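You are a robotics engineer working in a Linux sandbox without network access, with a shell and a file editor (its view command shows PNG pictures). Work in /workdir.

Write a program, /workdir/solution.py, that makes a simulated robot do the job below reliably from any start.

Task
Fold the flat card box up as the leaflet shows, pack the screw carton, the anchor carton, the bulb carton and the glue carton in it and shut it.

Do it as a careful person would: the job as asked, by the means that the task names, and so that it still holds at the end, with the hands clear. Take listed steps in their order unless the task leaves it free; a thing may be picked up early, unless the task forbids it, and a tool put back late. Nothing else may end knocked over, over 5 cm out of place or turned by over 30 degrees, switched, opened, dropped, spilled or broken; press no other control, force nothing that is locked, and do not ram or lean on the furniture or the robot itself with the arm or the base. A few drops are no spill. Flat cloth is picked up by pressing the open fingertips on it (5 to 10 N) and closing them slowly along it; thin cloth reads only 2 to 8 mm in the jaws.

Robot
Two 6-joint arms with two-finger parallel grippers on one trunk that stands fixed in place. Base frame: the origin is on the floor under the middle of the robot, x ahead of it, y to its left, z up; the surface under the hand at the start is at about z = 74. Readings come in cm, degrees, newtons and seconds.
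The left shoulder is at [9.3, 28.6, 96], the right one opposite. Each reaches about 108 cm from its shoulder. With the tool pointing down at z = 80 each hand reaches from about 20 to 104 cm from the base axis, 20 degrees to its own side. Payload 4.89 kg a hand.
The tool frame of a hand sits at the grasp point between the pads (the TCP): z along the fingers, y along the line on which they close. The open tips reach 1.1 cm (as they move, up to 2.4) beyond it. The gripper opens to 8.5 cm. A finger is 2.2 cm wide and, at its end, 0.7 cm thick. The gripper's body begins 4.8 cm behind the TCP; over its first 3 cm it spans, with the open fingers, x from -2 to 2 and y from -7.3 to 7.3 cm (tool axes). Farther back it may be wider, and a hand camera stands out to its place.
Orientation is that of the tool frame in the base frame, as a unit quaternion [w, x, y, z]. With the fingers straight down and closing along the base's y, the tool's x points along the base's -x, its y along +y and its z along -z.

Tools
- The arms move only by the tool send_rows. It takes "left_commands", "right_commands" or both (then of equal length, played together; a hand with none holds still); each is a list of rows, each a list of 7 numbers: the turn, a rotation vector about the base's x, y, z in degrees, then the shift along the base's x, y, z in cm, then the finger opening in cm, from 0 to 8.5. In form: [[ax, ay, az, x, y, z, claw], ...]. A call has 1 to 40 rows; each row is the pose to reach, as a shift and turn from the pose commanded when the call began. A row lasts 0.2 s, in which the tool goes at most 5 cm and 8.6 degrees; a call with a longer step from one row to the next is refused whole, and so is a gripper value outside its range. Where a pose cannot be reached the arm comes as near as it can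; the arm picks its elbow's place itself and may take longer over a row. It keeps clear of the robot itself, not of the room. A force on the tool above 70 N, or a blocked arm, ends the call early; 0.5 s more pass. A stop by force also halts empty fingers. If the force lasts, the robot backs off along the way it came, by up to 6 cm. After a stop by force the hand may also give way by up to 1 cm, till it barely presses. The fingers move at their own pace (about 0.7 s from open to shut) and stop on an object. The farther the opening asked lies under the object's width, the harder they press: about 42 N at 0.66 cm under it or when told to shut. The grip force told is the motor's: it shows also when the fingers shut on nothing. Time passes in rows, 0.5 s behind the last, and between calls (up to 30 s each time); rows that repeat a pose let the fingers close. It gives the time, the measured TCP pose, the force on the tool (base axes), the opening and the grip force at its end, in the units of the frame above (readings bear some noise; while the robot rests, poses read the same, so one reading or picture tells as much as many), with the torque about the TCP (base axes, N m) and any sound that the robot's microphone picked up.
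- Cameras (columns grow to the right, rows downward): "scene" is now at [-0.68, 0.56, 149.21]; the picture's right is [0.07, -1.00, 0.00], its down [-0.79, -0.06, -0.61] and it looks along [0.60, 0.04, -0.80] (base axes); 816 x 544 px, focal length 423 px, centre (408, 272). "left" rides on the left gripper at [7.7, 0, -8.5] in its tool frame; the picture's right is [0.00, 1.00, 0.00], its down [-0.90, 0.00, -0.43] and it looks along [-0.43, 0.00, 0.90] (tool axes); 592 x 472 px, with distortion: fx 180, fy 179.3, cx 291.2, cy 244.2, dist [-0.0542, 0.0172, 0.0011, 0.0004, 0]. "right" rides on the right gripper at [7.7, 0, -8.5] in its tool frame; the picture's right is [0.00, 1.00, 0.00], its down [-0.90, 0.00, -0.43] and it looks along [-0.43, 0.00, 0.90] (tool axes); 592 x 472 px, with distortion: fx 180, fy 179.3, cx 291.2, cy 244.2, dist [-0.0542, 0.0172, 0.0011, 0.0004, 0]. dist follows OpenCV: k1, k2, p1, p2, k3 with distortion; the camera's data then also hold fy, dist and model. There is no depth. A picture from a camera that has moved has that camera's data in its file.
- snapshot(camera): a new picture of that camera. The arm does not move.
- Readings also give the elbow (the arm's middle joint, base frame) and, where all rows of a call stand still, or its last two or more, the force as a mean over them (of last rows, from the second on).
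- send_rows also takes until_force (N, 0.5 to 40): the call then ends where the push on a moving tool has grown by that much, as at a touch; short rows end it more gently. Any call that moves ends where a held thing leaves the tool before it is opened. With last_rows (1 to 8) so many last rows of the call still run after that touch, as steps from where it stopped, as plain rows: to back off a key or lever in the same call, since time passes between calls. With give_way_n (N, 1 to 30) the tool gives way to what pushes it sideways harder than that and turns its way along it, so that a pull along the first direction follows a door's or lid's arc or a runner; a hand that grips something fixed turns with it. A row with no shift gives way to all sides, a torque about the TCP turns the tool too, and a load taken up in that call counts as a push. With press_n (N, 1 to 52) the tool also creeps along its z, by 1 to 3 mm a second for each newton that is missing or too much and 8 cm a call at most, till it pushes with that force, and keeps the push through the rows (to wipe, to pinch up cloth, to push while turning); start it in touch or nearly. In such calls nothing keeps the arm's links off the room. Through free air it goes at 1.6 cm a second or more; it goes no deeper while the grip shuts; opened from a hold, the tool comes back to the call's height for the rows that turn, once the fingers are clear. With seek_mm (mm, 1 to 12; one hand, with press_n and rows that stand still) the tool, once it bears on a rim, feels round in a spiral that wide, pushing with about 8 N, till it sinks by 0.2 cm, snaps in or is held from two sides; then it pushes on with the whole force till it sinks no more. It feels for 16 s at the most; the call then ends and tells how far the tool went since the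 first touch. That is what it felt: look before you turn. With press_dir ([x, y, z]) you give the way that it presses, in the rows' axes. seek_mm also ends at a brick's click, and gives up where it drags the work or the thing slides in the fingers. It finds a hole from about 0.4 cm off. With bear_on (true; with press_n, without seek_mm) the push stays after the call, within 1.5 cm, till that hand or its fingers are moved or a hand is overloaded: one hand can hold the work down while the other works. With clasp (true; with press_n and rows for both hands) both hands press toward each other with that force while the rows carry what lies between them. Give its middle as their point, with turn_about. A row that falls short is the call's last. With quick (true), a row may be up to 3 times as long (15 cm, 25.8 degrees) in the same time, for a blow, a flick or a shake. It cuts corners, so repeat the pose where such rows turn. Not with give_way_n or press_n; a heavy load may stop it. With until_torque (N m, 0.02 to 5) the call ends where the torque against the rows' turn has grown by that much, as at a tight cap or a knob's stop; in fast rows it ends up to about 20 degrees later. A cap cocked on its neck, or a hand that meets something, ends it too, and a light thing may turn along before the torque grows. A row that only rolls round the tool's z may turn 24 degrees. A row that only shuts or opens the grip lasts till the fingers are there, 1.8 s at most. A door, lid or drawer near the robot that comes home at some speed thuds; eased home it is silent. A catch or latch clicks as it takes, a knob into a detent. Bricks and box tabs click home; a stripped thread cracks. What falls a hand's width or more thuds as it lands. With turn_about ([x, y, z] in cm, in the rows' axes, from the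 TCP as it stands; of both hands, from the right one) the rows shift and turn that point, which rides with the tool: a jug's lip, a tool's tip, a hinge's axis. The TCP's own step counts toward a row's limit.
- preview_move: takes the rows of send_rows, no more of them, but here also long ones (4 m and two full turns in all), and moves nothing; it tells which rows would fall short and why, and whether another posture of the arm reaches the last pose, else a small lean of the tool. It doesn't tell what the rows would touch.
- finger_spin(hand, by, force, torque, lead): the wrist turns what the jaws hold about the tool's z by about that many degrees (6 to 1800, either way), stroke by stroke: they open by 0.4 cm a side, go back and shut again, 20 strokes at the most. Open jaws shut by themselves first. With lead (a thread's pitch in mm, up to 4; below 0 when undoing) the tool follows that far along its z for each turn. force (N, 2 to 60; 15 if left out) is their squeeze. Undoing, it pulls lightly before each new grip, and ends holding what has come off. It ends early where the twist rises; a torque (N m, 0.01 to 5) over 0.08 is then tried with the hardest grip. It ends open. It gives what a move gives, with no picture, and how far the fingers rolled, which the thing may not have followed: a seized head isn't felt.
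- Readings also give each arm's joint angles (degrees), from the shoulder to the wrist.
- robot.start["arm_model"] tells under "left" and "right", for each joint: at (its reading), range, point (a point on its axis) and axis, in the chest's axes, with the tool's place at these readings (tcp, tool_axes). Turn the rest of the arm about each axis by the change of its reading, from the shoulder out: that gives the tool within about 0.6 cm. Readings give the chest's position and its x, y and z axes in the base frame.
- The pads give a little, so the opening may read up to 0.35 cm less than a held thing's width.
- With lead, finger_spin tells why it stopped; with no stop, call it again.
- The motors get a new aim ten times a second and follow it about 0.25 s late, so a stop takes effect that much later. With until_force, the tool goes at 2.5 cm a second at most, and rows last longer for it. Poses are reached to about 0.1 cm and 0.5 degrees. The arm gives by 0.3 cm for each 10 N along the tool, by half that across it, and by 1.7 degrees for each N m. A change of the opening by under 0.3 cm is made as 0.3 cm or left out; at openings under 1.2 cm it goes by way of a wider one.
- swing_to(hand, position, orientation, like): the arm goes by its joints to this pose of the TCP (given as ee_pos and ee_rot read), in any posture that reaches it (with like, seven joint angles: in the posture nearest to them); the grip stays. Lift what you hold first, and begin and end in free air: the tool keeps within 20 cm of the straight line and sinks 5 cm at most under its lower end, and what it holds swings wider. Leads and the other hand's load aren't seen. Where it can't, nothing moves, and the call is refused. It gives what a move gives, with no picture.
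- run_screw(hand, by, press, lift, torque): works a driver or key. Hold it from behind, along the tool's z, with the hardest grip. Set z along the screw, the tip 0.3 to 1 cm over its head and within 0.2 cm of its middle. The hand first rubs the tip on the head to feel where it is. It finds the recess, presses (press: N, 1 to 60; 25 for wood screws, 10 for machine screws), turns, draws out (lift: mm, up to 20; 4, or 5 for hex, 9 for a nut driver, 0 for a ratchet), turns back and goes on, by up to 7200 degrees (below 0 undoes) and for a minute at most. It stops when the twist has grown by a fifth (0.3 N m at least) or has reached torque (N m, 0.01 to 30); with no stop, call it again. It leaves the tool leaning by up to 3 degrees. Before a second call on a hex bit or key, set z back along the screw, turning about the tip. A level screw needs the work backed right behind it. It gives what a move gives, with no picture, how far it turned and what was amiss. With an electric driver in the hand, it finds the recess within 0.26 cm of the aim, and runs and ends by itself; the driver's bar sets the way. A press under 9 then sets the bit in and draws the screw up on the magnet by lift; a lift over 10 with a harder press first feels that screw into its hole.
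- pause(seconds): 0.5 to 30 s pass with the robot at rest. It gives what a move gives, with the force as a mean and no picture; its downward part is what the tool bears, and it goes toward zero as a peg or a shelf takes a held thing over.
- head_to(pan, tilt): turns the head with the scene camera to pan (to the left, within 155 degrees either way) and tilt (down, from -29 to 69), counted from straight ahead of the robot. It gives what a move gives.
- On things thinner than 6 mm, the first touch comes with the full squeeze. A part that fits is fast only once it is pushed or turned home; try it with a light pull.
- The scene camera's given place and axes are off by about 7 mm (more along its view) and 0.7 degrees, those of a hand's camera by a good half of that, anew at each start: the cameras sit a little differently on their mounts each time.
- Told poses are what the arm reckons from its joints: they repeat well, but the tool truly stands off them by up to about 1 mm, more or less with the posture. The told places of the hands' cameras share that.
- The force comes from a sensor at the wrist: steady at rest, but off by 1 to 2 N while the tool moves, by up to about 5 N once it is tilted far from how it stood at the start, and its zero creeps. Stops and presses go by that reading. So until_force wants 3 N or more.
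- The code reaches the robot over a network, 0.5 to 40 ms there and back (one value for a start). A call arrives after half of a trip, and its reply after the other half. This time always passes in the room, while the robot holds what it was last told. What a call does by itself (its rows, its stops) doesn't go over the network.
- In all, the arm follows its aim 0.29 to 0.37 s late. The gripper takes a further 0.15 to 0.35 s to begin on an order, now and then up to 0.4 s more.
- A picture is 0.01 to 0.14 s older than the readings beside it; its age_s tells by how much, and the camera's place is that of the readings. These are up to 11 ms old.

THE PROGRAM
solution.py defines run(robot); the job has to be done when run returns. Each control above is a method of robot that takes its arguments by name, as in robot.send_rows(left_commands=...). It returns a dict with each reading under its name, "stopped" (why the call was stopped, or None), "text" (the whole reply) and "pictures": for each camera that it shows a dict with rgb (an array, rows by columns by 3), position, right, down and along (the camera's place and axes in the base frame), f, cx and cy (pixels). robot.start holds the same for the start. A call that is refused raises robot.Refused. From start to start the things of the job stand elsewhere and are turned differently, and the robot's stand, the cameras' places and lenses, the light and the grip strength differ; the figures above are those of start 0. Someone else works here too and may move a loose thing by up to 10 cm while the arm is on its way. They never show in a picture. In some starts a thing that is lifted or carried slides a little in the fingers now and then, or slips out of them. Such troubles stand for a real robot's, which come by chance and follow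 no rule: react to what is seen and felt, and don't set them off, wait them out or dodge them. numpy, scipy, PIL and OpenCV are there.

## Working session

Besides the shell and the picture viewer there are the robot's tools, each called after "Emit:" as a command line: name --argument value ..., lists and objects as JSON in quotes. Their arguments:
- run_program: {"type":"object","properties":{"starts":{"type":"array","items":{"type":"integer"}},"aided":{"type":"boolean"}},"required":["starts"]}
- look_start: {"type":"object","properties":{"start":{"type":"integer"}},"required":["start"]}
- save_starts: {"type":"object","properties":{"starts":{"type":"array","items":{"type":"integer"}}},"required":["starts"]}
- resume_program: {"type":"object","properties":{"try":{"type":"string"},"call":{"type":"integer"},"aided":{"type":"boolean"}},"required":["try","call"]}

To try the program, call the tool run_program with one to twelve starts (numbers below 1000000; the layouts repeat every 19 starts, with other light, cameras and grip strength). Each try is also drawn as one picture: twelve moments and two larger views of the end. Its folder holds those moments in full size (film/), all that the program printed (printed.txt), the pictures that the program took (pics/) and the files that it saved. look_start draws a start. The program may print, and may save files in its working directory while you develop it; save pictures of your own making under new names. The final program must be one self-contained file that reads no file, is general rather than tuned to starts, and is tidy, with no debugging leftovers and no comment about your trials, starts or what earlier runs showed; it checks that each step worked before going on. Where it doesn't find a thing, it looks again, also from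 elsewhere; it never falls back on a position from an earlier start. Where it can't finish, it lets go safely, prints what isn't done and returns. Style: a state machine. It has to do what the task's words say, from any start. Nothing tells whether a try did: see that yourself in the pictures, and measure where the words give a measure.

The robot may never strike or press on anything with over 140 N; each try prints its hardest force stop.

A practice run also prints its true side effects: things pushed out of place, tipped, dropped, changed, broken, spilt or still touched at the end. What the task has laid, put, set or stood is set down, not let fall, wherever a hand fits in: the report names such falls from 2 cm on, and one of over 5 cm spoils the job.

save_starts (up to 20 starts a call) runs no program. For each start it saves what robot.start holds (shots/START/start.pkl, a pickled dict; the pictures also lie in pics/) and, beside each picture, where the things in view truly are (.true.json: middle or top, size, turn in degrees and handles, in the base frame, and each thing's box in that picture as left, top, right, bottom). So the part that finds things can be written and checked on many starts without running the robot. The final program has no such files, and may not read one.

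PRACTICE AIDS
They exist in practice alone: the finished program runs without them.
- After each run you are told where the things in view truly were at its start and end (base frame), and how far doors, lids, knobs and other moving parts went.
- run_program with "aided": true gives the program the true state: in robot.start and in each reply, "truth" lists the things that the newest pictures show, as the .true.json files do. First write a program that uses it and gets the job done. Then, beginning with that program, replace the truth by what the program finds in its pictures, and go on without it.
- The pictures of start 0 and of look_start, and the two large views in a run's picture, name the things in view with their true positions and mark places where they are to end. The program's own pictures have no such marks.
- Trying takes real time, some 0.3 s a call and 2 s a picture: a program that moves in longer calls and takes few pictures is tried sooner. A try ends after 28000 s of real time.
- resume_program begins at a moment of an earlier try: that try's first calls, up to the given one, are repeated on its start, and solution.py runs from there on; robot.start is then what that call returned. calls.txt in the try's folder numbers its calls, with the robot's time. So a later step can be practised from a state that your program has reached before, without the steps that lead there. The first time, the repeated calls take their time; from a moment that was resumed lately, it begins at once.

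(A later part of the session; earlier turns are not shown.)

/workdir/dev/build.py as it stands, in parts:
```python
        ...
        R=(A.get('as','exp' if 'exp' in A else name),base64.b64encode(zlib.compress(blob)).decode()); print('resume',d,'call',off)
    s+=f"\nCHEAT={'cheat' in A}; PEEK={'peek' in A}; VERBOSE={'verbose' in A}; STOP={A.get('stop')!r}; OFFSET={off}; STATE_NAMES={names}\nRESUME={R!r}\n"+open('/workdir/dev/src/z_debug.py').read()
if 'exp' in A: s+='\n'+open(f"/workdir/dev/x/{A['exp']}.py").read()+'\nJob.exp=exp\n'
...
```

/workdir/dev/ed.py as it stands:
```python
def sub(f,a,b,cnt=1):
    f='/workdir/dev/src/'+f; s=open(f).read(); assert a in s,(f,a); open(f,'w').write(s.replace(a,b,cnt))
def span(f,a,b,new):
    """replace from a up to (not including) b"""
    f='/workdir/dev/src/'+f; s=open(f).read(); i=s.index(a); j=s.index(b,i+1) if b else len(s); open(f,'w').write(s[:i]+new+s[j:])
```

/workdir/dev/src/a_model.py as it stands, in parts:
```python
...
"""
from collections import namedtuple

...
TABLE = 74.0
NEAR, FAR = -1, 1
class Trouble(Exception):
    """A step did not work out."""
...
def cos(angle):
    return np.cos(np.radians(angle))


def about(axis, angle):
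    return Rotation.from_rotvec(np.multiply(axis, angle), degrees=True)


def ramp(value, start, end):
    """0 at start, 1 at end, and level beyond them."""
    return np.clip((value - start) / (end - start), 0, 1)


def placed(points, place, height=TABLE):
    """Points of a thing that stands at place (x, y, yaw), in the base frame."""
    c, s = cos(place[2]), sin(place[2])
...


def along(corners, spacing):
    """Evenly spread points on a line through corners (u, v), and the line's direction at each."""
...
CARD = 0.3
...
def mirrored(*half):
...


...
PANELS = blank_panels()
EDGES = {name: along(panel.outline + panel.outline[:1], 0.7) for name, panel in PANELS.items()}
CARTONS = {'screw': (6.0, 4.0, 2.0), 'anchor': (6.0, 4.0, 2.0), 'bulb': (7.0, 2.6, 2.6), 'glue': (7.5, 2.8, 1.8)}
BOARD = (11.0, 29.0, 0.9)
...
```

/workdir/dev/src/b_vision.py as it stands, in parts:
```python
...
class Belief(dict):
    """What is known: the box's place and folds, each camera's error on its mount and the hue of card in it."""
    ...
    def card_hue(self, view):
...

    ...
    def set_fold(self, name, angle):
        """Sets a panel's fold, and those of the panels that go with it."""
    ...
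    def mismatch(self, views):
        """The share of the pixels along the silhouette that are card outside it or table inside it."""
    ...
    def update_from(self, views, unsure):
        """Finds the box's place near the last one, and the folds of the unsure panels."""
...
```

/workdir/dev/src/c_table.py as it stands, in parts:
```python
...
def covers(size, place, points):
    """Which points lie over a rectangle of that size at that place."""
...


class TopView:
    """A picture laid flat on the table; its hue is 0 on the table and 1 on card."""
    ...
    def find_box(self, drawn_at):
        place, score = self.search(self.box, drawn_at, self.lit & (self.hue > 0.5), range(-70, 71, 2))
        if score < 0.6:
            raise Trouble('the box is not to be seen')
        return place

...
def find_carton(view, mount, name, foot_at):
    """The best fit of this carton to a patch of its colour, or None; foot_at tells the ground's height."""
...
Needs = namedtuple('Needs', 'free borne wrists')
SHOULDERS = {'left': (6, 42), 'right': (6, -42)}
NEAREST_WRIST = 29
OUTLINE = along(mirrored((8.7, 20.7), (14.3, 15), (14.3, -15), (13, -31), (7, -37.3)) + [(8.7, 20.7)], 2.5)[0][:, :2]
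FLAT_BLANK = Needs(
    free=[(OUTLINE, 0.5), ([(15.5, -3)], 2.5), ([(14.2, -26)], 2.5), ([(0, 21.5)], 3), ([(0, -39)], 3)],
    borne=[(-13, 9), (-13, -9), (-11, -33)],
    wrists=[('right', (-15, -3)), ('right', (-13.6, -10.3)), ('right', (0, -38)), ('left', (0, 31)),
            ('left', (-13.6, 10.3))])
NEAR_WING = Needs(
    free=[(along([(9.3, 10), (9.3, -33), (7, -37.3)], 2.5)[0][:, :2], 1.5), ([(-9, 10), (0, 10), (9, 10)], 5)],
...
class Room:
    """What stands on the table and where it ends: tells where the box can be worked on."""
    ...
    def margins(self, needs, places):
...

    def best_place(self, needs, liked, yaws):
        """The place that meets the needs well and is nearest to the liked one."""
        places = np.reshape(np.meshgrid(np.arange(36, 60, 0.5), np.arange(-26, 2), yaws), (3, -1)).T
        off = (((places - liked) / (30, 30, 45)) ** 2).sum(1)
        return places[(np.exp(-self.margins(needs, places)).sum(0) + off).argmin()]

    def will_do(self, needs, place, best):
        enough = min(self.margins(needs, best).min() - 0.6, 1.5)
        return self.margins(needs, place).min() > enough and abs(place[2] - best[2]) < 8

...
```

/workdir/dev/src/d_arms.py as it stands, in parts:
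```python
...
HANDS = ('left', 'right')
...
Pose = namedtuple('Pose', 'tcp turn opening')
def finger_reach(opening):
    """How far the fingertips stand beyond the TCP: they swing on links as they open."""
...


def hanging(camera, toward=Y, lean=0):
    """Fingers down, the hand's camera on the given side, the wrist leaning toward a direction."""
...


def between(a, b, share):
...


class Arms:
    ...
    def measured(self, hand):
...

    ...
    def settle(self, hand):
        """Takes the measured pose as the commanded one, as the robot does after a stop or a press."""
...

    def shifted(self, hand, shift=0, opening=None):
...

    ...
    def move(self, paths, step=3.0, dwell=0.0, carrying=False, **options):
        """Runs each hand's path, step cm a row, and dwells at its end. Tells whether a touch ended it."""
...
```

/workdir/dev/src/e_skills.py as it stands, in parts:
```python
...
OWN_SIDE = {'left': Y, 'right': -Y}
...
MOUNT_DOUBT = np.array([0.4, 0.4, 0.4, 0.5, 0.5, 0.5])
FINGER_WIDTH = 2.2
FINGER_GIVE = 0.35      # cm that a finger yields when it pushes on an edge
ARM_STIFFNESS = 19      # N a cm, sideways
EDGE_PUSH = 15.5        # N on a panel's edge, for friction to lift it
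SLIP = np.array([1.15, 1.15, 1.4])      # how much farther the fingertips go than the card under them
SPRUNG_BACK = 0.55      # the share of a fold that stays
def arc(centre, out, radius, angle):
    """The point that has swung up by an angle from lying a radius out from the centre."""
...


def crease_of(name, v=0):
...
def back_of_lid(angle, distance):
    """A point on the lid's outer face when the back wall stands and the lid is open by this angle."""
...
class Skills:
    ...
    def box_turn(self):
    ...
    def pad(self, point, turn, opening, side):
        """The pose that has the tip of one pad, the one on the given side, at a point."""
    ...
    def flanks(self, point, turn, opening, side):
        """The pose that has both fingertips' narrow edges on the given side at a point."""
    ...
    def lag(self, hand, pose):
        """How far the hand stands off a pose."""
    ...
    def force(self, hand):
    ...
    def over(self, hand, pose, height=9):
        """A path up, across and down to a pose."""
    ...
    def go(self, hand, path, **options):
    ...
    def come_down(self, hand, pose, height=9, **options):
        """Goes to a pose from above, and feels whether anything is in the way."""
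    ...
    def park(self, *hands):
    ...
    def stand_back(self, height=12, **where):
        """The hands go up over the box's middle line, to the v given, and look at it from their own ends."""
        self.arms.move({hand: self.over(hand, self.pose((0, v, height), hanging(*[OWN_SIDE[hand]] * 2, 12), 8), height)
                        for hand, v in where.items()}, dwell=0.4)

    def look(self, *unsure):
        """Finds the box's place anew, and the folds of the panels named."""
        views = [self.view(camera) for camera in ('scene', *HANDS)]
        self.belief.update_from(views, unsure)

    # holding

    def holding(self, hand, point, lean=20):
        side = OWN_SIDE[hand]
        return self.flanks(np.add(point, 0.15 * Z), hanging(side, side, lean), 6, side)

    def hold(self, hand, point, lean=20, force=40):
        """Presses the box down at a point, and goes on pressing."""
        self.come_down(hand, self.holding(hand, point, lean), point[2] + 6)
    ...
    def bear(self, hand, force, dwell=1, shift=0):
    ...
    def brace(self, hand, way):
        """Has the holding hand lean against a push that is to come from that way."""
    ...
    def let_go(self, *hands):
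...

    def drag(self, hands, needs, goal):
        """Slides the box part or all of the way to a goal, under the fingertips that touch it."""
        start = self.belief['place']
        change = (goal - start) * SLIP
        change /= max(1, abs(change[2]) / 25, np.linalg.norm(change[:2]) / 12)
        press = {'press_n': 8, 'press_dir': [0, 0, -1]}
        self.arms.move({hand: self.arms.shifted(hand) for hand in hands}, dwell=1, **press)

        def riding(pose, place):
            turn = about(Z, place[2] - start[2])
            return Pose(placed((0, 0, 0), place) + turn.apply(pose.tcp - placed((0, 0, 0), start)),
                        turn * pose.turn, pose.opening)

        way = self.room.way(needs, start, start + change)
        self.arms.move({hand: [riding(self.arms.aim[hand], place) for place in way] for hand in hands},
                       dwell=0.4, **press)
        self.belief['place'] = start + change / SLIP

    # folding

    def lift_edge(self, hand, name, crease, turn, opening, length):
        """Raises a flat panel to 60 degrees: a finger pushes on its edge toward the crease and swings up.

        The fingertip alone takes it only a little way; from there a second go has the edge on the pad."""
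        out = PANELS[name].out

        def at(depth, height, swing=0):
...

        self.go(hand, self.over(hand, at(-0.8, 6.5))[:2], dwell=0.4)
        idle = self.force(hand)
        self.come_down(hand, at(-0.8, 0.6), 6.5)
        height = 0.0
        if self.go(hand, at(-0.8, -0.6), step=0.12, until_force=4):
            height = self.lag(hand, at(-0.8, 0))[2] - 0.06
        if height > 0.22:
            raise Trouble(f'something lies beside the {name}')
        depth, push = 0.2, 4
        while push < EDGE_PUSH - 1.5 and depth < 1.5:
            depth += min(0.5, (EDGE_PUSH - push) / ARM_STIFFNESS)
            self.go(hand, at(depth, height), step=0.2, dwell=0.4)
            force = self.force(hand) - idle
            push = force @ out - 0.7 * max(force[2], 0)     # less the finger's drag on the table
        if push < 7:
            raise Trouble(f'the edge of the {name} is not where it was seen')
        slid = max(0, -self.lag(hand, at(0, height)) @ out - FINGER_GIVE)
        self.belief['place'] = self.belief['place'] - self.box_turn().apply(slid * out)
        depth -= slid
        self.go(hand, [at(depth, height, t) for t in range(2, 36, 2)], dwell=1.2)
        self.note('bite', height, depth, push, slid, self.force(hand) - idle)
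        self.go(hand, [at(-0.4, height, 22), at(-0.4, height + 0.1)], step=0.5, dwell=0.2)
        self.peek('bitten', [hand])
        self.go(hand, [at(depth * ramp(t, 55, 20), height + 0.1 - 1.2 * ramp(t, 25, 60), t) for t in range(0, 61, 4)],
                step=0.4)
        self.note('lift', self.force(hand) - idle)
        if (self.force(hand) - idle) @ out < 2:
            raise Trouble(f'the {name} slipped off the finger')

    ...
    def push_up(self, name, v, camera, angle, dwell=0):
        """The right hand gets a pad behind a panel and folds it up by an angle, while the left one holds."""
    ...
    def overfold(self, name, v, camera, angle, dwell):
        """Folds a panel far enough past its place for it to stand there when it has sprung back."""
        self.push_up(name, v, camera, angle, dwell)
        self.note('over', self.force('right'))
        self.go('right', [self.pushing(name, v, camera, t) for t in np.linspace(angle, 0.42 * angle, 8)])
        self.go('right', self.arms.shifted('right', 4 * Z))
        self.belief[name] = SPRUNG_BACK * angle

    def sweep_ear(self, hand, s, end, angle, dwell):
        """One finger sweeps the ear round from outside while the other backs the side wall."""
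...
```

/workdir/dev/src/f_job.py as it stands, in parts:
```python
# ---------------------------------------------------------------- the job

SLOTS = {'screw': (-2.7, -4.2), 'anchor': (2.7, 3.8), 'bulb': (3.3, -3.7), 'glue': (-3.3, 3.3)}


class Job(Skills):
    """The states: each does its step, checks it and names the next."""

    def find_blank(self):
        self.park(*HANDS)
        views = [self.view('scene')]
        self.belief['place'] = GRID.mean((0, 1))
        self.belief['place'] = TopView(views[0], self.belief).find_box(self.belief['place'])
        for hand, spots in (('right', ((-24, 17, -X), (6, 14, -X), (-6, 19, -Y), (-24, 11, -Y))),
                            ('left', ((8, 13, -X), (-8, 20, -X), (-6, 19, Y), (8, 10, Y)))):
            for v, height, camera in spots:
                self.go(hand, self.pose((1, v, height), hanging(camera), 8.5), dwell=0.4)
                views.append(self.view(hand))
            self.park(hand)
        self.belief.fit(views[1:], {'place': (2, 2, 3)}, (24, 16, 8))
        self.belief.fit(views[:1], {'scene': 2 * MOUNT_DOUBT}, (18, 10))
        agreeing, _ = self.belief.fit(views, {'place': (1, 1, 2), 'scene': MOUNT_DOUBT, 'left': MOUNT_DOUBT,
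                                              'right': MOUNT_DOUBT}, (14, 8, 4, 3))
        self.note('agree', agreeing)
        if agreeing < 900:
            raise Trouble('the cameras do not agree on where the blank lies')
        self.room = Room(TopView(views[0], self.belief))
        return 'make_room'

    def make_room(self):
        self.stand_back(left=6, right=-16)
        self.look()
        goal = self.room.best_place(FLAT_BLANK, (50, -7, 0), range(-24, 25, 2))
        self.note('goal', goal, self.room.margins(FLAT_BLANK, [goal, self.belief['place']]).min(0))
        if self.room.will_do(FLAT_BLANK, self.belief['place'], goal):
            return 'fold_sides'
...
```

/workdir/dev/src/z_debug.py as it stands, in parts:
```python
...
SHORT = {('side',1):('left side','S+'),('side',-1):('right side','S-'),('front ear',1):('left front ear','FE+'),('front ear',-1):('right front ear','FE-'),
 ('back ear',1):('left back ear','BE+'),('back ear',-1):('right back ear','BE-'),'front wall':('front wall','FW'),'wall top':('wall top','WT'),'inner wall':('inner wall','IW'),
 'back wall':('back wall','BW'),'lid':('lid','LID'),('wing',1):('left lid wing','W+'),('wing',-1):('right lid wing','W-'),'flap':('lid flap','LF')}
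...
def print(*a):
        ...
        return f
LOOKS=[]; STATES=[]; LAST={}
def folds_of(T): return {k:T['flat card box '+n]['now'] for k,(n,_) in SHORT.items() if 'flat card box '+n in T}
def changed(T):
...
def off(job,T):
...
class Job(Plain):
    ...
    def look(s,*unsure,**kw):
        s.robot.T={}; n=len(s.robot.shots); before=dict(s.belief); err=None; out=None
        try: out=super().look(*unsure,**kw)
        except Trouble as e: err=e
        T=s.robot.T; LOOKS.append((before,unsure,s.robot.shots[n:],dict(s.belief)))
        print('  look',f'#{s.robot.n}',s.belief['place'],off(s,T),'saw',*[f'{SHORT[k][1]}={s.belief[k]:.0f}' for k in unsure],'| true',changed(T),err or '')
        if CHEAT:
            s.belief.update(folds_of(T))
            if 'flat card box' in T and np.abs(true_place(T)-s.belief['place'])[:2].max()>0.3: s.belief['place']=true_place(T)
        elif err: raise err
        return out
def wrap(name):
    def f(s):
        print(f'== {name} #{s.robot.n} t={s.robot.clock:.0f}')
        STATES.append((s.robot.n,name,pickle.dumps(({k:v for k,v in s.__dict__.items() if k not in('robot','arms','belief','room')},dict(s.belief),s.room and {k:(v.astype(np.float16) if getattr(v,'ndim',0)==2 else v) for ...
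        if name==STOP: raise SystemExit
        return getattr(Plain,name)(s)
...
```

```bash
cd /workdir/dev; cp -r src src_044; python - <<'E'
from ed import *
sub('a_model.py',"from collections import namedtuple","from collections import Counter, namedtuple")
sub('a_model.py',"EDGES = {","SIDES = [('side', NEAR), ('side', FAR)]\nEARS = [(name, s) for name in ('front ear', 'back ear') for s in (NEAR, FAR)]\nEDGES = {")
sub('c_table.py',"        if score < 0.6:\n","        if score < 0.35:\n")
sub('c_table.py',"NEAR_WING = Needs(","""FAR_WING = Needs(
    free=[(along([(9.3, 10), (9.3, -15), (13, -20), (13, -31), (7, -37.3)], 2.5)[0][:, :2], 0.5),
          ([(-9, 10), (0, 10), (9, 10)], 5), ([(14.2, -26)], 2.5), ([(0, -39)], 3)],
    borne=[(-10, 9), (-11, -33)],
    wrists=[('right', (0, -38))])
NEAR_WING = Needs(""")
span('c_table.py','    def will_do','    def way','''    def will_do(self, needs, place, best, slack):
        """Whether a place meets the needs nearly as well as the best one."""
        enough = min(self.margins(needs, best).min(), 2) - slack
        return self.margins(needs, place).min() > enough and abs(place[2] - best[2]) < 6 + 4 * slack

''')
sub('c_table.py',"def best_place(self, needs, liked, yaws):","def best_place(self, needs, liked):")
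sub('c_table.py',"np.reshape(np.meshgrid(np.arange(36, 60, 0.5), np.arange(-26, 2), yaws), (3, -1)).T","np.mgrid[36:60:0.5, -26:2, -24:25:2].reshape(3, -1).T")
span('e_skills.py',"        self.belief.update_from(views, unsure)","    # holding",'''        expected = dict(self.belief)
        self.belief.update_from(views, unsure)
        if self.belief.mismatch(views) > 0.14:
            self.belief.update(expected)
            self.belief['place'] = TopView(views[0], self.belief).find_box(expected['place'])
            self.belief.update_from(views, unsure)
        if self.belief.mismatch(views) > 0.14:
            self.belief.update(expected)
            raise Trouble('the box does not look as it should')

''')
span('e_skills.py','    def drag','    # folding','''    def slide(self, hands, needs, change, **options):
        """The hands that have the box move with it, so that its place changes by so much."""
        start = self.belief['place']

        def riding(pose, place):
            turn = about(Z, place[2] - start[2])
            return Pose(placed((0, 0, 0), place) + turn.apply(pose.tcp - placed((0, 0, 0), start)),
                        turn * pose.turn, pose.opening)

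        way = self.room.way(needs, start, start + change)
        self.arms.move({hand: [riding(self.arms.aim[hand], place) for place in way] for hand in hands},
                       dwell=0.4, **options)

    def slide_blank(self, goal):
        """Slides the blank toward a goal under both hands' fingertips."""
        self.arms.move({hand: self.over(hand, self.flanks(12.5 * side + 0.45 * Z, hanging(side, side, 8), 0, side))
                        for hand, side in OWN_SIDE.items()}, dwell=0.2)
        press = {'press_n': 8, 'press_dir': [0, 0, -1]}
        self.arms.move({hand: self.arms.shifted(hand) for hand in HANDS}, dwell=1, **press)
        change = goal - self.belief['place']
        change /= max(1, abs(change[2]) / 20, np.linalg.norm(change[:2]) / 11)
        self.slide(HANDS, FLAT_BLANK, change * SLIP, **press)
        self.belief['place'] = self.belief['place'] + change
        self.let_go(*HANDS)

    def slide_tray(self, needs, goal):
        """Slides the box to a goal by its rolled front wall."""
        self.come_down('left', self.pose((0, 9.33, 2.5), hanging(-X), 4))
        self.go('left', self.pose((0, 9.33, 2.5), hanging(-X), 1.4), dwell=0.4)
        self.go('left', self.arms.shifted('left', opening=0), dwell=0.8)
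        self.slide(['left'], needs, goal - self.belief['place'])
        self.belief['place'] = goal
        self.go('left', self.arms.shifted('left', opening=4), dwell=0.6)

''')
sub('e_skills.py',"[1.15, 1.15, 1.4]","[1.12, 1.12, 1.3]")
sub('e_skills.py',"        self.belief[name] = SPRUNG_BACK * angle","        self.belief.set_fold(name, SPRUNG_BACK * angle)")
s=open('src/e_skills.py').read()
s=s.replace("        self.peek('bitten', [hand])\n","").replace("        self.note('bite', height, depth, push, slid, self.force(hand) - idle)\n","").replace("self.note('lift', self.force(hand) - idle)","self.note('lift', height, depth, push, slid, self.force(hand) - idle)")
s=s.replace("f'something lies beside the {name}'","'something lies beside the panel'").replace("f'the edge of the {name} is not where it was seen'","\"the panel's edge is not where it was seen\"").replace("f'the {name} slipped off the finger'","'the panel slipped off the finger'")
s=s.rstrip('\n')+'''

    def crease_front(self):
        """Stands the front wall up against the ears and starts the creases at its top."""
        def at(point, lean=20):
            return self.pad(point, hanging(-X, Y, lean), 4.5, Y)

        self.brace('right', Y)
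        self.lift_edge('left', 'inner wall', crease_of('wall top'), hanging(-X, Y, 12), 4.5, 5.6)
        self.go('left', [at((0, 16.3, 3.8), 12), at((0, 15.7, 3.1))], step=0.5, dwell=0.2)
        path = ([at(arc(crease_of('front wall'), Y, 6.7, t)) for t in np.linspace(28, 118, 18)]
                + [at(arc((0, 9.65, 5.25), Y, 3.3 + 0.9 * k, 168 + 47 * k), 20 - 20 * k) for k in np.linspace(0, 0.6, 6)])
        self.go('left', path, dwell=3)
        self.go('left', path[:10:-1] + [at((0, 16, 8))])

    def roll_over(self):
        """Rolls the front wall over the ears till its tabs click into the floor. Tells whether they did."""
        def at(point, opening, lean):
            return self.pad(point, hanging(-X, Y, lean), opening, -Y)

        def inside(gap):
            """The inner finger on the inner wall, which is this angle off the front wall; the outer one backs that."""
            k, lean = ramp(gap, 20, 110), 35 * ramp(gap, 30, 108)
            radius = 3.7 - 0.4 * k + 0.75 * ramp(gap, 55, 30)
            point = arc(arc((0, 8.95 + 0.26 * k, 5.25 + 0.54 * k), -Y, radius, gap - 90), -Y, CARD / 2, gap)
            return at(point, (9.8 - point[1]) / cos(lean), lean)

        def squeezing(v, opening=0, lean=0):
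            return self.pad((0, v, 0.8), hanging(-X, Y, lean), opening, Y)

        self.go('left', self.over('left', at((0, 16, 11.5), 4.7, 35))
                + [at(arc(crease_of('front wall'), Y, 7.5, t), 4.7, 35) for t in np.linspace(55, 118, 10)], dwell=0.4)
        self.peek('up', ['left'])
        self.go('left', [inside(gap) for gap in np.linspace(104, 20, 28)], dwell=0.6)
        self.go('left', squeezing(9.8, 3.5), dwell=0.6)
        clicks = self.arms.clicks
        for pose in (squeezing(9.8, 2), squeezing(9.8, 1.3), squeezing(9.3)):
            self.go('left', pose, dwell=1)
        self.peek('shut', ['left'])
        for _ in range(6):
            if self.arms.clicks > clicks and self.arms.measured('left').opening < 1.2:
                break
            self.go('left', squeezing(9.3, lean=10), dwell=1)
            self.go('left', squeezing(9.3), dwell=1)
            self.note('rocked', self.arms.measured('left').opening)
        locked = self.arms.clicks > clicks and self.arms.measured('left').opening < 1.2
        self.go('left', self.arms.shifted('left', opening=3), dwell=0.6)
        return locked

    def swing_lid(self, angle, flap_share):
        """Takes the lid by its flap and swings it up with the back wall; the flap turns along by that share."""
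        def carried(t, opening=0):
            flap = 75 + flap_share * t
            tip = arc(arc(crease_of('back wall'), -Y, 23.4 - 0.15 * ramp(t, 20, 100), t), -Y, 2.4, flap)
            return self.pad(arc(tip, -Y, CARD / 2, flap - 90), hanging(-X, -Y, 90 - flap), opening, -Y)

        start = self.belief['back wall']
        if start < 3:
            self.push_up('flap', 0, -X, 80)
            self.go('right', carried(start, 7), step=0.4)
        else:
            self.come_down('right', between(carried(start, 7), carried(start)._replace(opening=7), 0.8), 12)
        self.go('right', carried(start), step=0.4, dwell=0.8)
        self.note('pinched', self.arms.measured('right').opening)
        if self.arms.measured('right').opening < 0.1:
            raise Trouble('the fingers missed the flap')
        self.go('right', [carried(t) for t in np.linspace(start, angle, 21)], dwell=3)
        rest = 0.35 * angle
        self.go('right', [carried(t) for t in np.linspace(angle, rest, 12)] + [carried(rest, 4)], dwell=0.6)
        self.go('right', self.arms.shifted('right', 5 * Z))
        self.belief['back wall'] = rest

    def on_lid(self, angle):
        return self.holding('left', arc((0, -9.65, CARD), -Y, 7.85, angle))

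    def press_lid(self):
        """The left hand holds the lid flat on the table, with the tray tipped up behind it."""
        above = self.belief['back wall'] + 12
        self.come_down('left', self.on_lid(above))
        self.go('left', [self.on_lid(t) for t in np.linspace(above, 0, 15)])
        self.bear('left', 40)
        self.belief['lying on'] = 'lid'

    def release_lid(self):
        self.go('left', [self.on_lid(t) for t in np.linspace(0, 55, 20)])
        self.arms.settle('left')
        self.belief['lying on'] = 'floor'

    # shutting

    def behind_lid(self, point):
        return self.pad(point, hanging(-X, -Y, 40), 7.3, Y)

    def straddling(self, angle):
        """The right hand's pose with one pad on the back wall and the other on the lid, open by this angle."""
        point = back_of_lid(angle, 6)
        _, v, z = point - (0, -9.85, 3.8)
        return self.pad(point, hanging(-X, -Y, np.degrees(np.arctan2(z, v))), np.hypot(v, z), Y)

    def tucking(self, v, height):
        return self.flanks((0, v, height), hanging(Y, Y, 30), 6, -Y)


# ---------------------------------------------------------------- packing

SLOTS = {'screw': (-2.7, -4.2), 'bulb': (3.3, -3.7), 'anchor': (2.7, 3.8), 'glue': (-3.3, 3.3)}
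STOWAGE = np.array([(-7.7, -9.3), (7.7, 7.6)])      # the part of the floor that the wings and the flap leave free
VIEWPOINTS = ((0, 0, 9), (-7, 0, 11), (0, 8, 11), (-7, 8, 14), (0, -6, 16), (-12, 0, 18))
OVER_WALLS = 7.5


class Packer(Skills):
    """The left hand finds the cartons, takes them and sets them down in the box."""

    def __init__(self, robot):
        super().__init__(robot)
        self.last_seen = {}     # each carton's place
        self.stowed = {}        # the outlines, in the box frame, of those that were seen in the box

    def in_box(self, place):
        return covers((18.3, 19.3), self.belief['place'], placed((0, 0, 0), place))

    def ground(self, place):
        if self.in_box(place):
            return TABLE + CARD
        return TABLE + BOARD[2] * covers(BOARD, self.room.board, placed((0, 0, 0), place))

    def outline(self, carton):
        points = placed(along(mirrored((0.5, -0.5), (0.5, 0.5)) + [(0.5, -0.5)], 0.1)[0] * carton.size, carton.place)
        return self.box_turn().inv().apply(points - placed((0, 0, 0), self.belief['place']))[:, :2]

    @staticmethod
    def across(place, height, opening):
        """The pose with the fingertips at this height, across the width of a carton at a place."""
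        camera = about(Z, place[2]).apply(X)
        turn = hanging(camera * np.sign(camera @ (Y - X / 2)))
        return Pose(placed((0, 0, finger_reach(opening)), place, height), turn, opening)

    def see(self, name, view):
        return find_carton(view, self.belief[view.camera], name, self.ground)

    def survey(self, name):
        """Looks over the whole table till this carton shows, and notes where any others do."""
        for spot in (None, (48, 22), (48, 0)):
            if spot:
                self.go('left', self.across((*spot, 0), TABLE + 30, 8.5), dwell=0.4)
            else:
                self.park('left')
            view = self.view('left' if spot else 'scene')
            for other in CARTONS.keys() - self.stowed.keys():
                carton = self.see(other, view)
                if carton:
                    self.last_seen[other] = carton.place
            if name in self.last_seen:
                return
        raise Trouble(f'the {name} carton is not to be seen')

    def locate(self, name):
        """Looks at a carton from near by, and from other sides if its outline is not clear."""
        if name not in self.last_seen:
            self.survey(name)
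        place = self.last_seen.pop(name)
        for x, y, height in VIEWPOINTS:
            self.go('left', self.over('left', self.across(place + (x, y, 0), TABLE + height, 8)), dwell=0.4)
            carton = self.see(name, self.view('left'))
            self.note(name, carton)
            if carton and carton.miss < 0.35:
                return carton
        raise Trouble(f'the {name} carton is not to be made out')

    def pick(self, name, carton):
        """Grips a carton after a last look from just above it, and tells how it lay."""
        for _ in range(3):
            self.go('left', self.across(carton.place, TABLE + 6.5, carton.size[1] + 2.2), dwell=0.4)
            aimed, seen = carton, self.see(name, self.view('left'))
            self.note(' last', seen)
            if seen and seen.miss < 0.35:
                carton = seen
            if np.linalg.norm((carton.place - aimed.place)[:2]) < 1.5:
                break
        width = carton.size[1]
        self.come_down('left', self.across(carton.place, carton.foot + 0.35, width + 2.2), 6)
        self.go('left', self.across(carton.place, carton.foot + 0.35, width - 0.25), step=0.3, dwell=0.8)
        self.note('grip', self.arms.reply['left_width'], self.arms.reply['left_grip_force'])
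        if not self.gripping(width):
            raise Trouble(f'the fingers missed the {name} carton')
        return carton

    def gripping(self, width):
        return self.arms.reply['left_grip_force'] > 4 and abs(self.arms.measured('left').opening - width) < 0.5

    def free_slot(self, name, size):
        """The spot nearest to this carton's own that has room for it and the fingers."""
        spots = np.mgrid[-4:4.1:0.1, size[0] / 2 - 8.3:7.2 - size[0] / 2:0.1].reshape(2, -1).T
        for outline in self.stowed.values():
            u, v = abs(spots[:, None] - outline).T
            spots = spots[((v > size[0] / 2 + 0.4) | (u > size[1] / 2 + np.where(v < 2, 2.0, 0.4))).all(0)]
        if not len(spots):
            self.stowed.clear()
            raise Trouble(f'there is no room left for the {name} carton')
        return spots[np.linalg.norm(spots - SLOTS[name], axis=1).argmin()]

    def set_down(self, pose):
        """Lowers the carton in the hand till it bears, near this pose, and lets go of it."""
        self.go('left', self.over('left', pose, OVER_WALLS)[:2], step=2, dwell=0.4, carrying=True)
        for height, step in ((1.2, 0.5), (-0.6, 0.15)):
            if self.go('left', pose._replace(tcp=pose.tcp + height * Z), step=step, until_force=4, carrying=True):
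                break
        self.note('down', self.lag('left', pose), self.arms.reply['left_width'], self.force('left'))
        if self.lag('left', pose)[2] > 2.2:
            raise Trouble('the carton met something on its way down')
        self.go('left', self.arms.shifted('left', opening=pose.opening + 1.1), dwell=0.8)

    def move_carton(self, name, carton):
        slot = self.free_slot(name, carton.size)
        carton = self.pick(name, carton)
        taken = self.arms.aim['left']

        def goal():
            return self.pose((*slot, CARD + 0.35), hanging(Y), taken.opening)

        try:
            self.go('left', self.over('left', goal(), OVER_WALLS)[:2], step=2, dwell=0.4, carrying=True)
            self.look()
            self.set_down(goal())
        except Trouble:
            if self.gripping(carton.size[1]):
                self.set_down(taken)
            raise
        self.last_seen[name] = np.array([*goal().tcp[:2], self.belief['place'][2] + 90])

    def nudge_carton(self, name, carton):
        """Draws a carton that lies in the box away from the walls, under the fingertips."""
        outline = self.outline(carton)
        shift = np.maximum(STOWAGE[0] + 0.7 - outline.min(0), 0) + np.minimum(STOWAGE[1] - 0.7 - outline.max(0), 0)
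        self.come_down('left', self.pose((*outline.mean(0), CARD + carton.size[2]), hanging(Y)), OVER_WALLS)
        self.go('left', self.arms.shifted('left'), dwell=1, press_n=5)
        self.go('left', self.arms.shifted('left', self.box_turn().apply((*shift, 0))), step=0.3, dwell=0.4, press_n=5)
        self.stand_back(left=4)
        self.look()
        self.last_seen[name] = carton.place


'''
open('src/e_skills.py','w').write(s)
s=open('src/f_job.py').read()
a=s.index("        self.park(*HANDS)"); b=s.index("        self.room = Room(")
find=s[a:b].replace("        views = [self.view('scene')]\n","""        self.belief = Belief()
        if self.visits['find_blank'] > 1:
            self.robot.head_to(pan=(-20, 15, -5)[self.visits['find_blank'] % 3], tilt=55)
        views = [self.view('scene')]
""")
open('src/f_job.py','w').write('''# ---------------------------------------------------------------- the job

# The states in their order: what each brings about, and how often it may act before the job is given up.
STATES = {
    'find_blank': ('finding the blank', 4),
    'make_room': ('sliding the blank to where there is room', 12),
    'fold_sides': ('folding the sides up', 8),
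    'fold_ears': ('folding the ears in', 7),
    'raise_front': ('raising the front wall', 5),
    'roll_front': ('rolling the front wall over and locking it', 5),
    'raise_back': ('raising the back wall', 8),
    'fold_lid_panels': ("folding the lid's wings and flap", 16),
    'pack': ('packing the four cartons', 28),
    'shut': ('shutting the lid', 5),
}
SETBACKS = 20

# The lid's panels: the least fold that lets each enter the tray, the room it needs, and how it is overfolded.
LID_PANELS = {
    ('wing', FAR): (86, FAR_WING, (-26, -Y, 166, 5)),
    'flap': (52, FAR_WING, (0, -X, 120, 4)),
    ('wing', NEAR): (86, NEAR_WING, (-26, -Y, 166, 5)),
}


class Job(Packer):
    """The states. Each names the next if its step is seen to be done; else it acts, looks, and names itself."""

    def __init__(self, robot):
        super().__init__(robot)
        self.visits = Counter()
        self.locked = False

    def find_blank(self):
'''+find+'''        self.belief.update({('hue', view.camera): self.belief.card_hue(view) for view in views})
        self.room = Room(TopView(views[0], self.belief))
        return 'make_room'

    def blank_has_room(self, slack):
        return self.room.will_do(FLAT_BLANK, self.belief['place'], self.room.best_place(FLAT_BLANK, HANDY), slack)

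    def make_room(self):
        if self.belief['front wall'] > 15 or self.blank_has_room(0.6):
            return 'fold_sides'
        self.stand_back(left=14, right=-14)
        self.slide_blank(self.room.best_place(FLAT_BLANK, HANDY))
        self.stand_back(left=6, right=-16)
        self.look()
        return 'make_room'

    def fold_sides(self):
        low = [name for name in SIDES if self.belief[name] < 86]
        if not low:
            return 'fold_ears'
        if not self.blank_has_room(1.5):
            return 'make_room'
        self.stand_back(left=6, right=-16)
        self.hold('left', (-2 * low[0][1], 6, CARD))
        self.overfold(low[0], -3, -Y, 168, 5)
        self.let_go('left')
        self.stand_back(left=6, right=-16)
        self.look(*SIDES, *EARS)
        return 'fold_sides'

    def fold_ears(self):
        loose = [name for name in EARS if self.belief[name] < 72]
        if not loose or self.belief['front wall'] > 30:
            return 'raise_front'
        if not self.blank_has_room(1.5):
            return 'make_room'
        hand, holder, end = ('left', 'right', 1) if loose[0][0] == 'front ear' else ('right', 'left', -1)
        self.stand_back(left=13, right=-13)
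        self.hold(holder, (0, -4 * end, CARD))
        for name, s in loose:
            if name == loose[0][0]:
                self.sweep_ear(hand, s, end, 154, 4)
                self.belief[name, s] = 89
        self.let_go(holder)
        self.stand_back(left=13, right=-13)
        self.look(*SIDES, *EARS)
        return 'fold_ears'

    def raise_front(self):
        if self.belief['front wall'] > 30:
            return 'roll_front'
        if not self.blank_has_room(1.5):
            return 'make_room'
        self.stand_back(left=18, right=-13)
        self.hold('right', (0, -5, CARD))
        self.crease_front()
        self.belief.update({'front wall': 51, 'wall top': 45, 'inner wall': 15})
        self.let_go('right')
        self.stand_back(left=18, right=-13)
        self.look('front wall', 'inner wall')
        return 'raise_front'

    def roll_front(self):
        if self.locked:
            return 'raise_back'
        self.hold('right', (0, -5, CARD))
        clicked = self.roll_over()
        if clicked:
            self.hold('left', WALL_TOP, 30, 25)
            self.bear('left', 25, 3)
            self.peek('press', ['left'])
            self.belief.set_fold('front wall', 90)
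        self.let_go(*HANDS)
        self.stand_back(left=16, right=-16)
        self.look('front wall')
        self.locked = self.belief['front wall'] > 66
        if self.locked:
            self.belief.update(dict.fromkeys([*SIDES, 'front wall', 'wall top', 'inner wall'], 90))
        return 'roll_front'

    def look_at_lid(self, *unsure):
        """Looks at the box with its lid out; a hand that holds the lid flat goes on holding it."""
        if self.belief['lying on'] == 'lid':
            self.stand_back(right=-36)
        else:
            self.stand_back(24, right=-40)
            self.stand_back(left=6)
        self.look('back wall', *unsure)

    def set_tray_down(self):
        if self.belief['lying on'] == 'lid':
            self.stand_back(24, right=-40)
            self.release_lid()
            self.look_at_lid(*LID_PANELS)

    def give_tray_room(self, needs):
        """Slides the tray to where these needs are met. Tells whether it had to."""
        goal = self.room.best_place(needs, self.belief['place'])
        if self.room.will_do(needs, self.belief['place'], goal, 1.2):
            return False
        self.note('goal', goal, self.room.margins(needs, [goal, self.belief['place']]).min(0))
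        self.set_tray_down()
        self.slide_tray(needs, goal)
        self.look_at_lid()
        return True

    def raise_back(self):
        if self.belief['back wall'] > 11:
            return 'fold_lid_panels'
        if not self.give_tray_room(FAR_WING):
            self.stand_back(right=-30)
            self.hold('left', (0, 5, CARD))
            self.swing_lid(*((70, 0.7) if self.belief['flap'] > 52 else (100, 0.25)))
            self.let_go('left')
            self.look_at_lid('flap')
        return 'raise_back'

    def fold_lid_panels(self):
        flat = [name for name, (least, _, _) in LID_PANELS.items() if self.belief[name] < least]
        if not flat or self.stowed:
            self.set_tray_down()
            return 'pack' if self.belief['back wall'] > 11 else 'raise_back'
        _, needs, way = LID_PANELS[flat[0]]
        if not self.give_tray_room(needs):
            if self.belief['lying on'] == 'floor':
                self.press_lid()
                self.look_at_lid()
            self.overfold(flat[0], *way)
            self.look_at_lid(flat[0])
        return 'fold_lid_panels'

    def pack(self):
        missing = [name for name in SLOTS if name not in self.stowed]
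        if not missing:
            return 'shut'
        name = missing[0]
        carton = self.locate(name)
        outline = self.outline(carton)
        if ((outline > STOWAGE[0]) & (outline < STOWAGE[1])).all() and carton.size[2] < 4.5:
            self.stowed[name] = outline
        elif self.in_box(carton.place):
            self.nudge_carton(name, carton)
        else:
            self.move_carton(name, carton)
        return 'pack'

    def shut(self):
        if self.belief['back wall'] + self.belief['lid'] > 176:
            return 'done'
        self.hold('left', WALL_TOP, 30, 25)
        swing = [arc(crease_of('back wall'), -Y, 21.5, t) for t in np.linspace(self.belief['back wall'] - 7, 90, 10)]
        swing += [back_of_lid(75, 12), back_of_lid(60, 9), back_of_lid(45, 7)]
        self.go('right', self.over('right', self.behind_lid(swing[0] - 5 * Y), 24))
        self.go('right', [self.behind_lid(point) for point in swing])
        self.go('left', self.arms.shifted('left', self.box_turn().apply(Y + 2 * Z)), step=1, dwell=0.2)
        self.arms.settle('left')
        self.go('left', self.tucking(15, 9.5), dwell=0.6)
        self.belief.update({'back wall': 90, 'lid': 42})
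        self.look('lid', 'flap')
        self.go('right', [self.straddling(angle) for angle in (35, 25, 16)], step=0.5, dwell=0.4)
        self.belief['lid'] = 70
        self.look('lid', 'flap')
        self.go('right', self.straddling(16))
        self.go('left', [self.tucking(10.5, 8.6), self.tucking(9.2, 7.9), self.tucking(8.05, 7.55)], step=0.4, dwell=0.4)
        self.peek('tuck')
        self.go('right', self.straddling(10), step=0.2, dwell=0.4)
        self.peek('10')
        self.go('left', self.tucking(12, 9.5), step=1)
        self.go('right', self.straddling(0), step=0.2, dwell=1)
        self.peek('0')
        self.go('right', self.arms.shifted('right', self.box_turn().apply(5 * Z - 3 * Y)), step=1)
        self.belief.update({'lid': 90, 'flap': 90})
        self.stand_back(left=18, right=-22)
        self.look('lid', 'flap')
        return 'shut'

    def recover(self):
        """Lets go, finds the box and its folds anew, and names the state to go on from."""
        self.back_off()
        if not self.room:
            return 'find_blank'
        self.belief['place'] = TopView(self.view('scene'), self.belief).find_box(self.belief['place'])
        if self.locked:
            self.stand_back(26, left=18, right=-36)
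            self.look('back wall', 'lid', *LID_PANELS)
            return 'raise_back'
        self.stand_back(14, left=13, right=-13)
        self.look(*SIDES, *EARS, 'front wall')
        return 'make_room'

    def back_off(self):
        self.arms.move({hand: self.arms.shifted(hand, opening=min(self.arms.measured(hand).opening + 1.5, 8.5))
                        for hand in HANDS}, dwell=0.6)
        self.let_go(*HANDS)
        self.let_go(*HANDS)
        self.belief['lying on'] = 'floor'
        self.park(*HANDS)

    def note(self, *a):
        pass

    def peek(self, *a):
        pass


def run(robot):
    job, state, step = Job(robot), 'find_blank', 'find_blank'
    while state != 'done':
        step = state if state in STATES else step
        job.visits[state] += 1
        if job.visits['recover'] > SETBACKS or job.visits[step] > STATES[step][1] + job.visits['recover']:
            print('Not done:', ', '.join(STATES[name][0] for name in list(STATES)[list(STATES).index(step):]))
            break
        try:
            state = getattr(job, state)()
        except (Trouble, robot.Refused) as trouble:
            print(f'Setback in {STATES[step][0]}: {trouble}')
            state = 'recover'
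    else:
        print('The box is folded, packed and shut.')
    try:
        job.back_off()
    except (Trouble, robot.Refused) as trouble:
        print('The hands could not be taken clear:', trouble)
''')
sub('c_table.py',"NEAREST_WRIST = 29\n","NEAREST_WRIST = 29\nHANDY = (50, -7, 0)     # the box's place that suits the arms best\n")
sub('e_skills.py',"FINGER_WIDTH = 2.2\n","WALL_TOP = (0, 9.3, 5.7)\nFINGER_WIDTH = 2.2\n")
sub('z_debug.py',"        print(f'== {name} #{s.robot.n} t={s.robot.clock:.0f}')\n","        if not STATES or STATES[-1][1]!=name: print(f'== {name} #{s.robot.n} t={s.robot.clock:.0f}')\n")
sub('z_debug.py',"""        print('  look',f'#{s.robot.n}',s.belief['place'],off(s,T),'saw',*[f'{SHORT[k][1]}={s.belief[k]:.0f}' for k in unsure],'| true',changed(T),err or '')""",
"""        F=folds_of(T); print('  look',f'#{s.robot.n}',s.belief['place'],off(s,T),f'm{MIS[-1]:.2f}',*[f'{SHORT[k][1]}={s.belief[k]:.0f}'+(f'/{F[k]:.0f}' if abs(F.get(k,s.belief[k])-s.belief[k])>2.5 else '') for k in SHORT if (k in unsure and abs(s.belief[k]-SEEN.get(k,0))>4) or abs(F.get(k,s.belief[k])-s.belief[k])>8],err or ''); SEEN.update({k:s.belief[k] for k in unsure}); changed(T)""")
sub('z_debug.py',"LOOKS=[]; STATES=[]; LAST={}","LOOKS=[]; STATES=[]; LAST={}; SEEN={}; MIS=[0]\n_mis=Belief.mismatch\ndef _m(s,v): MIS.append(_mis(s,v)); return MIS[-1]\nBelief.mismatch=_m")
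E
python build.py peek
```

```text
(no output)
```

Emit:
run_program --starts '[12,16]' --aided true

```text
start 12: the program ran to its end; ended at 0 s after 0 calls; force stops 0; side effects: none; picture: runs/045_start12/film.png
truly, at the start (base frame, cm): flat card box middle [50.4, -10.4, 74.1], turned 171.0 degrees; screw carton middle [75.3, 26.7, 75.9], turned -68.0 degrees; flat card box inside top [50.4, -10.6, 74.3], turned 171.0 degrees; anchor carton middle [68.7, 23.7, 75.9], turned -65.0 degrees; bulb carton middle [62.2, 20.7, 76.2], turned -62.0 degrees; glue carton middle [55.6, 17.7, 75.8], turned -68.0 degrees; flat card box left side middle [62.0, -12.2, 74.1], turned to 0.0 degrees (shut 90.0, open 0.0); flat card box back wall middle [48.6, -22.5, 74.1], turned to -0.0 degrees (shut 90.0, open 0.0); flat card box left back ear middle [60.1, -24.2, 74.1], turned to 0.0 degrees (shut 90.0, open 0.0); flat card box front wall middle [52.3, 1.7, 74.1], turned to -0.0 degrees (shut 90.0, open 0.0); goods board middle [65.5, 22.2, 74.4], turned -65.0 degrees; flat card box left front ear middle [63.8, -0.1, 74.1], turned to -0.0 degrees (shut 90.0, open 0.0); flat card box right side middle [38.8, -8.7, 74.1], turned to 0.0 degrees (shut 90.0, open 0.0); flat card box wall top middle [52.7, 4.5, 74.1], turned to -0.0 degrees (shut 90.0, open 0.0); flat card box right back ear middle [37.0, -20.7, 74.1], turned to 0.0 degrees (shut 90.0, open 0.0); flat card box inner wall middle [53.1, 7.3, 74.1], turned to 0.0 degrees (shut 90.0, open 0.0)
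truly, at the end (base frame, cm): flat card box middle [50.4, -10.4, 74.1], turned 171.0 degrees; screw carton middle [75.3, 26.7, 75.9], turned -68.0 degrees; flat card box inside top [50.4, -10.6, 74.3], turned 171.0 degrees; anchor carton middle [68.7, 23.7, 75.9], turned -65.0 degrees; bulb carton middle [62.2, 20.7, 76.2], turned -62.0 degrees; glue carton middle [55.6, 17.7, 75.8], turned -68.0 degrees; flat card box left side middle [62.0, -12.2, 74.1], turned to 0.0 degrees (shut 90.0, open 0.0); flat card box back wall middle [48.6, -22.5, 74.1], turned to -0.0 degrees (shut 90.0, open 0.0); flat card box left back ear middle [60.1, -24.2, 74.1], turned to 0.0 degrees (shut 90.0, open 0.0); flat card box front wall middle [52.3, 1.7, 74.1], turned to -0.0 degrees (shut 90.0, open 0.0); goods board middle [65.5, 22.2, 74.4], turned -65.0 degrees; flat card box left front ear middle [63.8, -0.1, 74.1], turned to -0.0 degrees (shut 90.0, open 0.0); flat card box right side middle [38.8, -8.7, 74.1], turned to 0.0 degrees (shut 90.0, open 0.0); flat card box wall top middle [52.7, 4.5, 74.1], turned to -0.0 degrees (shut 90.0, open 0.0); flat card box right back ear middle [37.0, -20.7, 74.1], turned to 0.0 degrees (shut 90.0, open 0.0); flat card box inner wall middle [53.1, 7.3, 74.1], turned to 0.0 degrees (shut 90.0, open 0.0)
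truly, parts that move: flat card box left side turns from 90 (shut) to 0 (open) degrees: 0 at the start, 0 to 0 on the way, 0 at the end; flat card box back wall turns from 90 (shut) to 0 (open) degrees: -0 at the start, -0 to -0 on the way, -0 at the end; flat card box left back ear turns from 90 (shut) to 0 (open) degrees: 0 at the start, 0 to 0 on the way, 0 at the end; flat card box front wall turns from 90 (shut) to 0 (open) degrees: -0 at the start, -0 to -0 on the way, -0 at the end; flat card box left front ear turns from 90 (shut) to 0 (open) degrees: -0 at the start, -0 to -0 on the way, -0 at the end; flat card box right side turns from 90 (shut) to 0 (open) degrees: 0 at the start, 0 to 0 on the way, 0 at the end; flat card box wall top turns from 90 (shut) to 0 (open) degrees: -0 at the start, -0 to -0 on the way, -0 at the end; flat card box right back ear turns from 90 (shut) to 0 (open) degrees: 0 at the start, 0 to 0 on the way, 0 at the end

start 16: the program ran to its end; ended at 0 s after 0 calls; force stops 0; side effects: none; picture: runs/045_start16/film.png
truly, at the start (base frame, cm): flat card box middle [37.6, -9.3, 74.1], turned -160.0 degrees; screw carton middle [34.4, 30.0, 75.9], turned 38.0 degrees; flat card box inside top [37.6, -9.5, 74.3], turned -160.0 degrees; anchor carton middle [39.1, 24.5, 75.9], turned 41.0 degrees; bulb carton middle [43.9, 19.1, 76.2], turned 44.0 degrees; glue carton middle [48.6, 13.6, 75.8], turned 38.0 degrees; goods board middle [41.5, 21.8, 74.4], turned 41.0 degrees; flat card box left side middle [48.6, -5.2, 74.1], turned to 0.0 degrees (shut 90.0, open 0.0); flat card box left back ear middle [52.7, -16.7, 74.1], turned to 0.0 degrees (shut 90.0, open 0.0); box leaflet middle [72.4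, -26.4, 87.3], turned -102.0 degrees; flat card box left front ear middle [44.3, 6.2, 74.1], turned to -0.0 degrees (shut 90.0, open 0.0); flat card box back wall middle [41.8, -20.8, 74.1], turned to -0.0 degrees (shut 90.0, open 0.0); flat card box left lid wing middle [56.0, -28.4, 74.1], turned to 0.0 degrees (shut 90.0, open 0.0); flat card box front wall middle [33.3, 2.2, 74.1], turned to -0.0 degrees (shut 90.0, open 0.0); flat card box wall top middle [32.3, 4.9, 74.1], turned to -0.0 degrees (shut 90.0, open 0.0); flat card box lid middle [45.8, -31.7, 74.1], turned to 0.0 degrees (shut 90.0, open 0.0)
truly, at the end (base frame, cm): flat card box middle [37.6, -9.3, 74.1], turned -160.0 degrees; screw carton middle [34.4, 30.0, 75.9], turned 38.0 degrees; flat card box inside top [37.6, -9.5, 74.3], turned -160.0 degrees; anchor carton middle [39.1, 24.5, 75.9], turned 41.0 degrees; bulb carton middle [43.9, 19.1, 76.2], turned 44.0 degrees; glue carton middle [48.6, 13.6, 75.8], turned 38.0 degrees; goods board middle [41.5, 21.8, 74.4], turned 41.0 degrees; flat card box left side middle [48.6, -5.2, 74.1], turned to 0.0 degrees (shut 90.0, open 0.0); flat card box left back ear middle [52.7, -16.7, 74.1], turned to 0.0 degrees (shut 90.0, open 0.0); box leaflet middle [72.4, -26.4, 87.3], turned -102.0 degrees; flat card box left front ear middle [44.3, 6.2, 74.1], turned to -0.0 degrees (shut 90.0, open 0.0); flat card box back wall middle [41.8, -20.8, 74.1], turned to -0.0 degrees (shut 90.0, open 0.0); flat card box left lid wing middle [56.0, -28.4, 74.1], turned to 0.0 degrees (shut 90.0, open 0.0); flat card box front wall middle [33.3, 2.2, 74.1], turned to -0.0 degrees (shut 90.0, open 0.0); flat card box wall top middle [32.3, 4.9, 74.1], turned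 to -0.0 degrees (shut 90.0, open 0.0); flat card box lid middle [45.8, -31.7, 74.1], turned to 0.0 degrees (shut 90.0, open 0.0)
truly, parts that move: flat card box left side turns from 90 (shut) to 0 (open) degrees: 0 at the start, 0 to 0 on the way, 0 at the end; flat card box left back ear turns from 90 (shut) to 0 (open) degrees: 0 at the start, 0 to 0 on the way, 0 at the end; flat card box left front ear turns from 90 (shut) to 0 (open) degrees: -0 at the start, -0 to -0 on the way, -0 at the end; flat card box back wall turns from 90 (shut) to 0 (open) degrees: -0 at the start, -0 to -0 on the way, -0 at the end; flat card box left lid wing turns from 90 (shut) to 0 (open) degrees: 0 at the start, 0 to 0 on the way, 0 at the end; flat card box front wall turns from 90 (shut) to 0 (open) degrees: -0 at the start, -0 to -0 on the way, -0 at the end; flat card box wall top turns from 90 (shut) to 0 (open) degrees: -0 at the start, -0 to -0 on the way, -0 at the end; flat card box lid turns from 90 (shut) to 0 (open) degrees: 0 at the start, 0 to 0 on the way, 0 at the end
```

```bash
/workdir/dev/L
```

```text
09:21:53
##### 045_start12
run
    try: plain_run(spy)
         ~~~~~~~~~^^^^^
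  File "solution.py", line 1327, in run
    if job.visits['recover'] > SETBACKS or job.visits[step] > STATES[step][1] + job.visits['recover']:
                                                              ~~~~~~^^^^^^
TypeError: list indices must be integers or slices, not str

END #0 t=0
##### 045_start16
run
    try: plain_run(spy)
         ~~~~~~~~~^^^^^
  File "solution.py", line 1327, in run
    if job.visits['recover'] > SETBACKS or job.visits[step] > STATES[step][1] + job.visits['recover']:
                                                              ~~~~~~^^^^^^
TypeError: list indices must be integers or slices, not str

END #0 t=0
```

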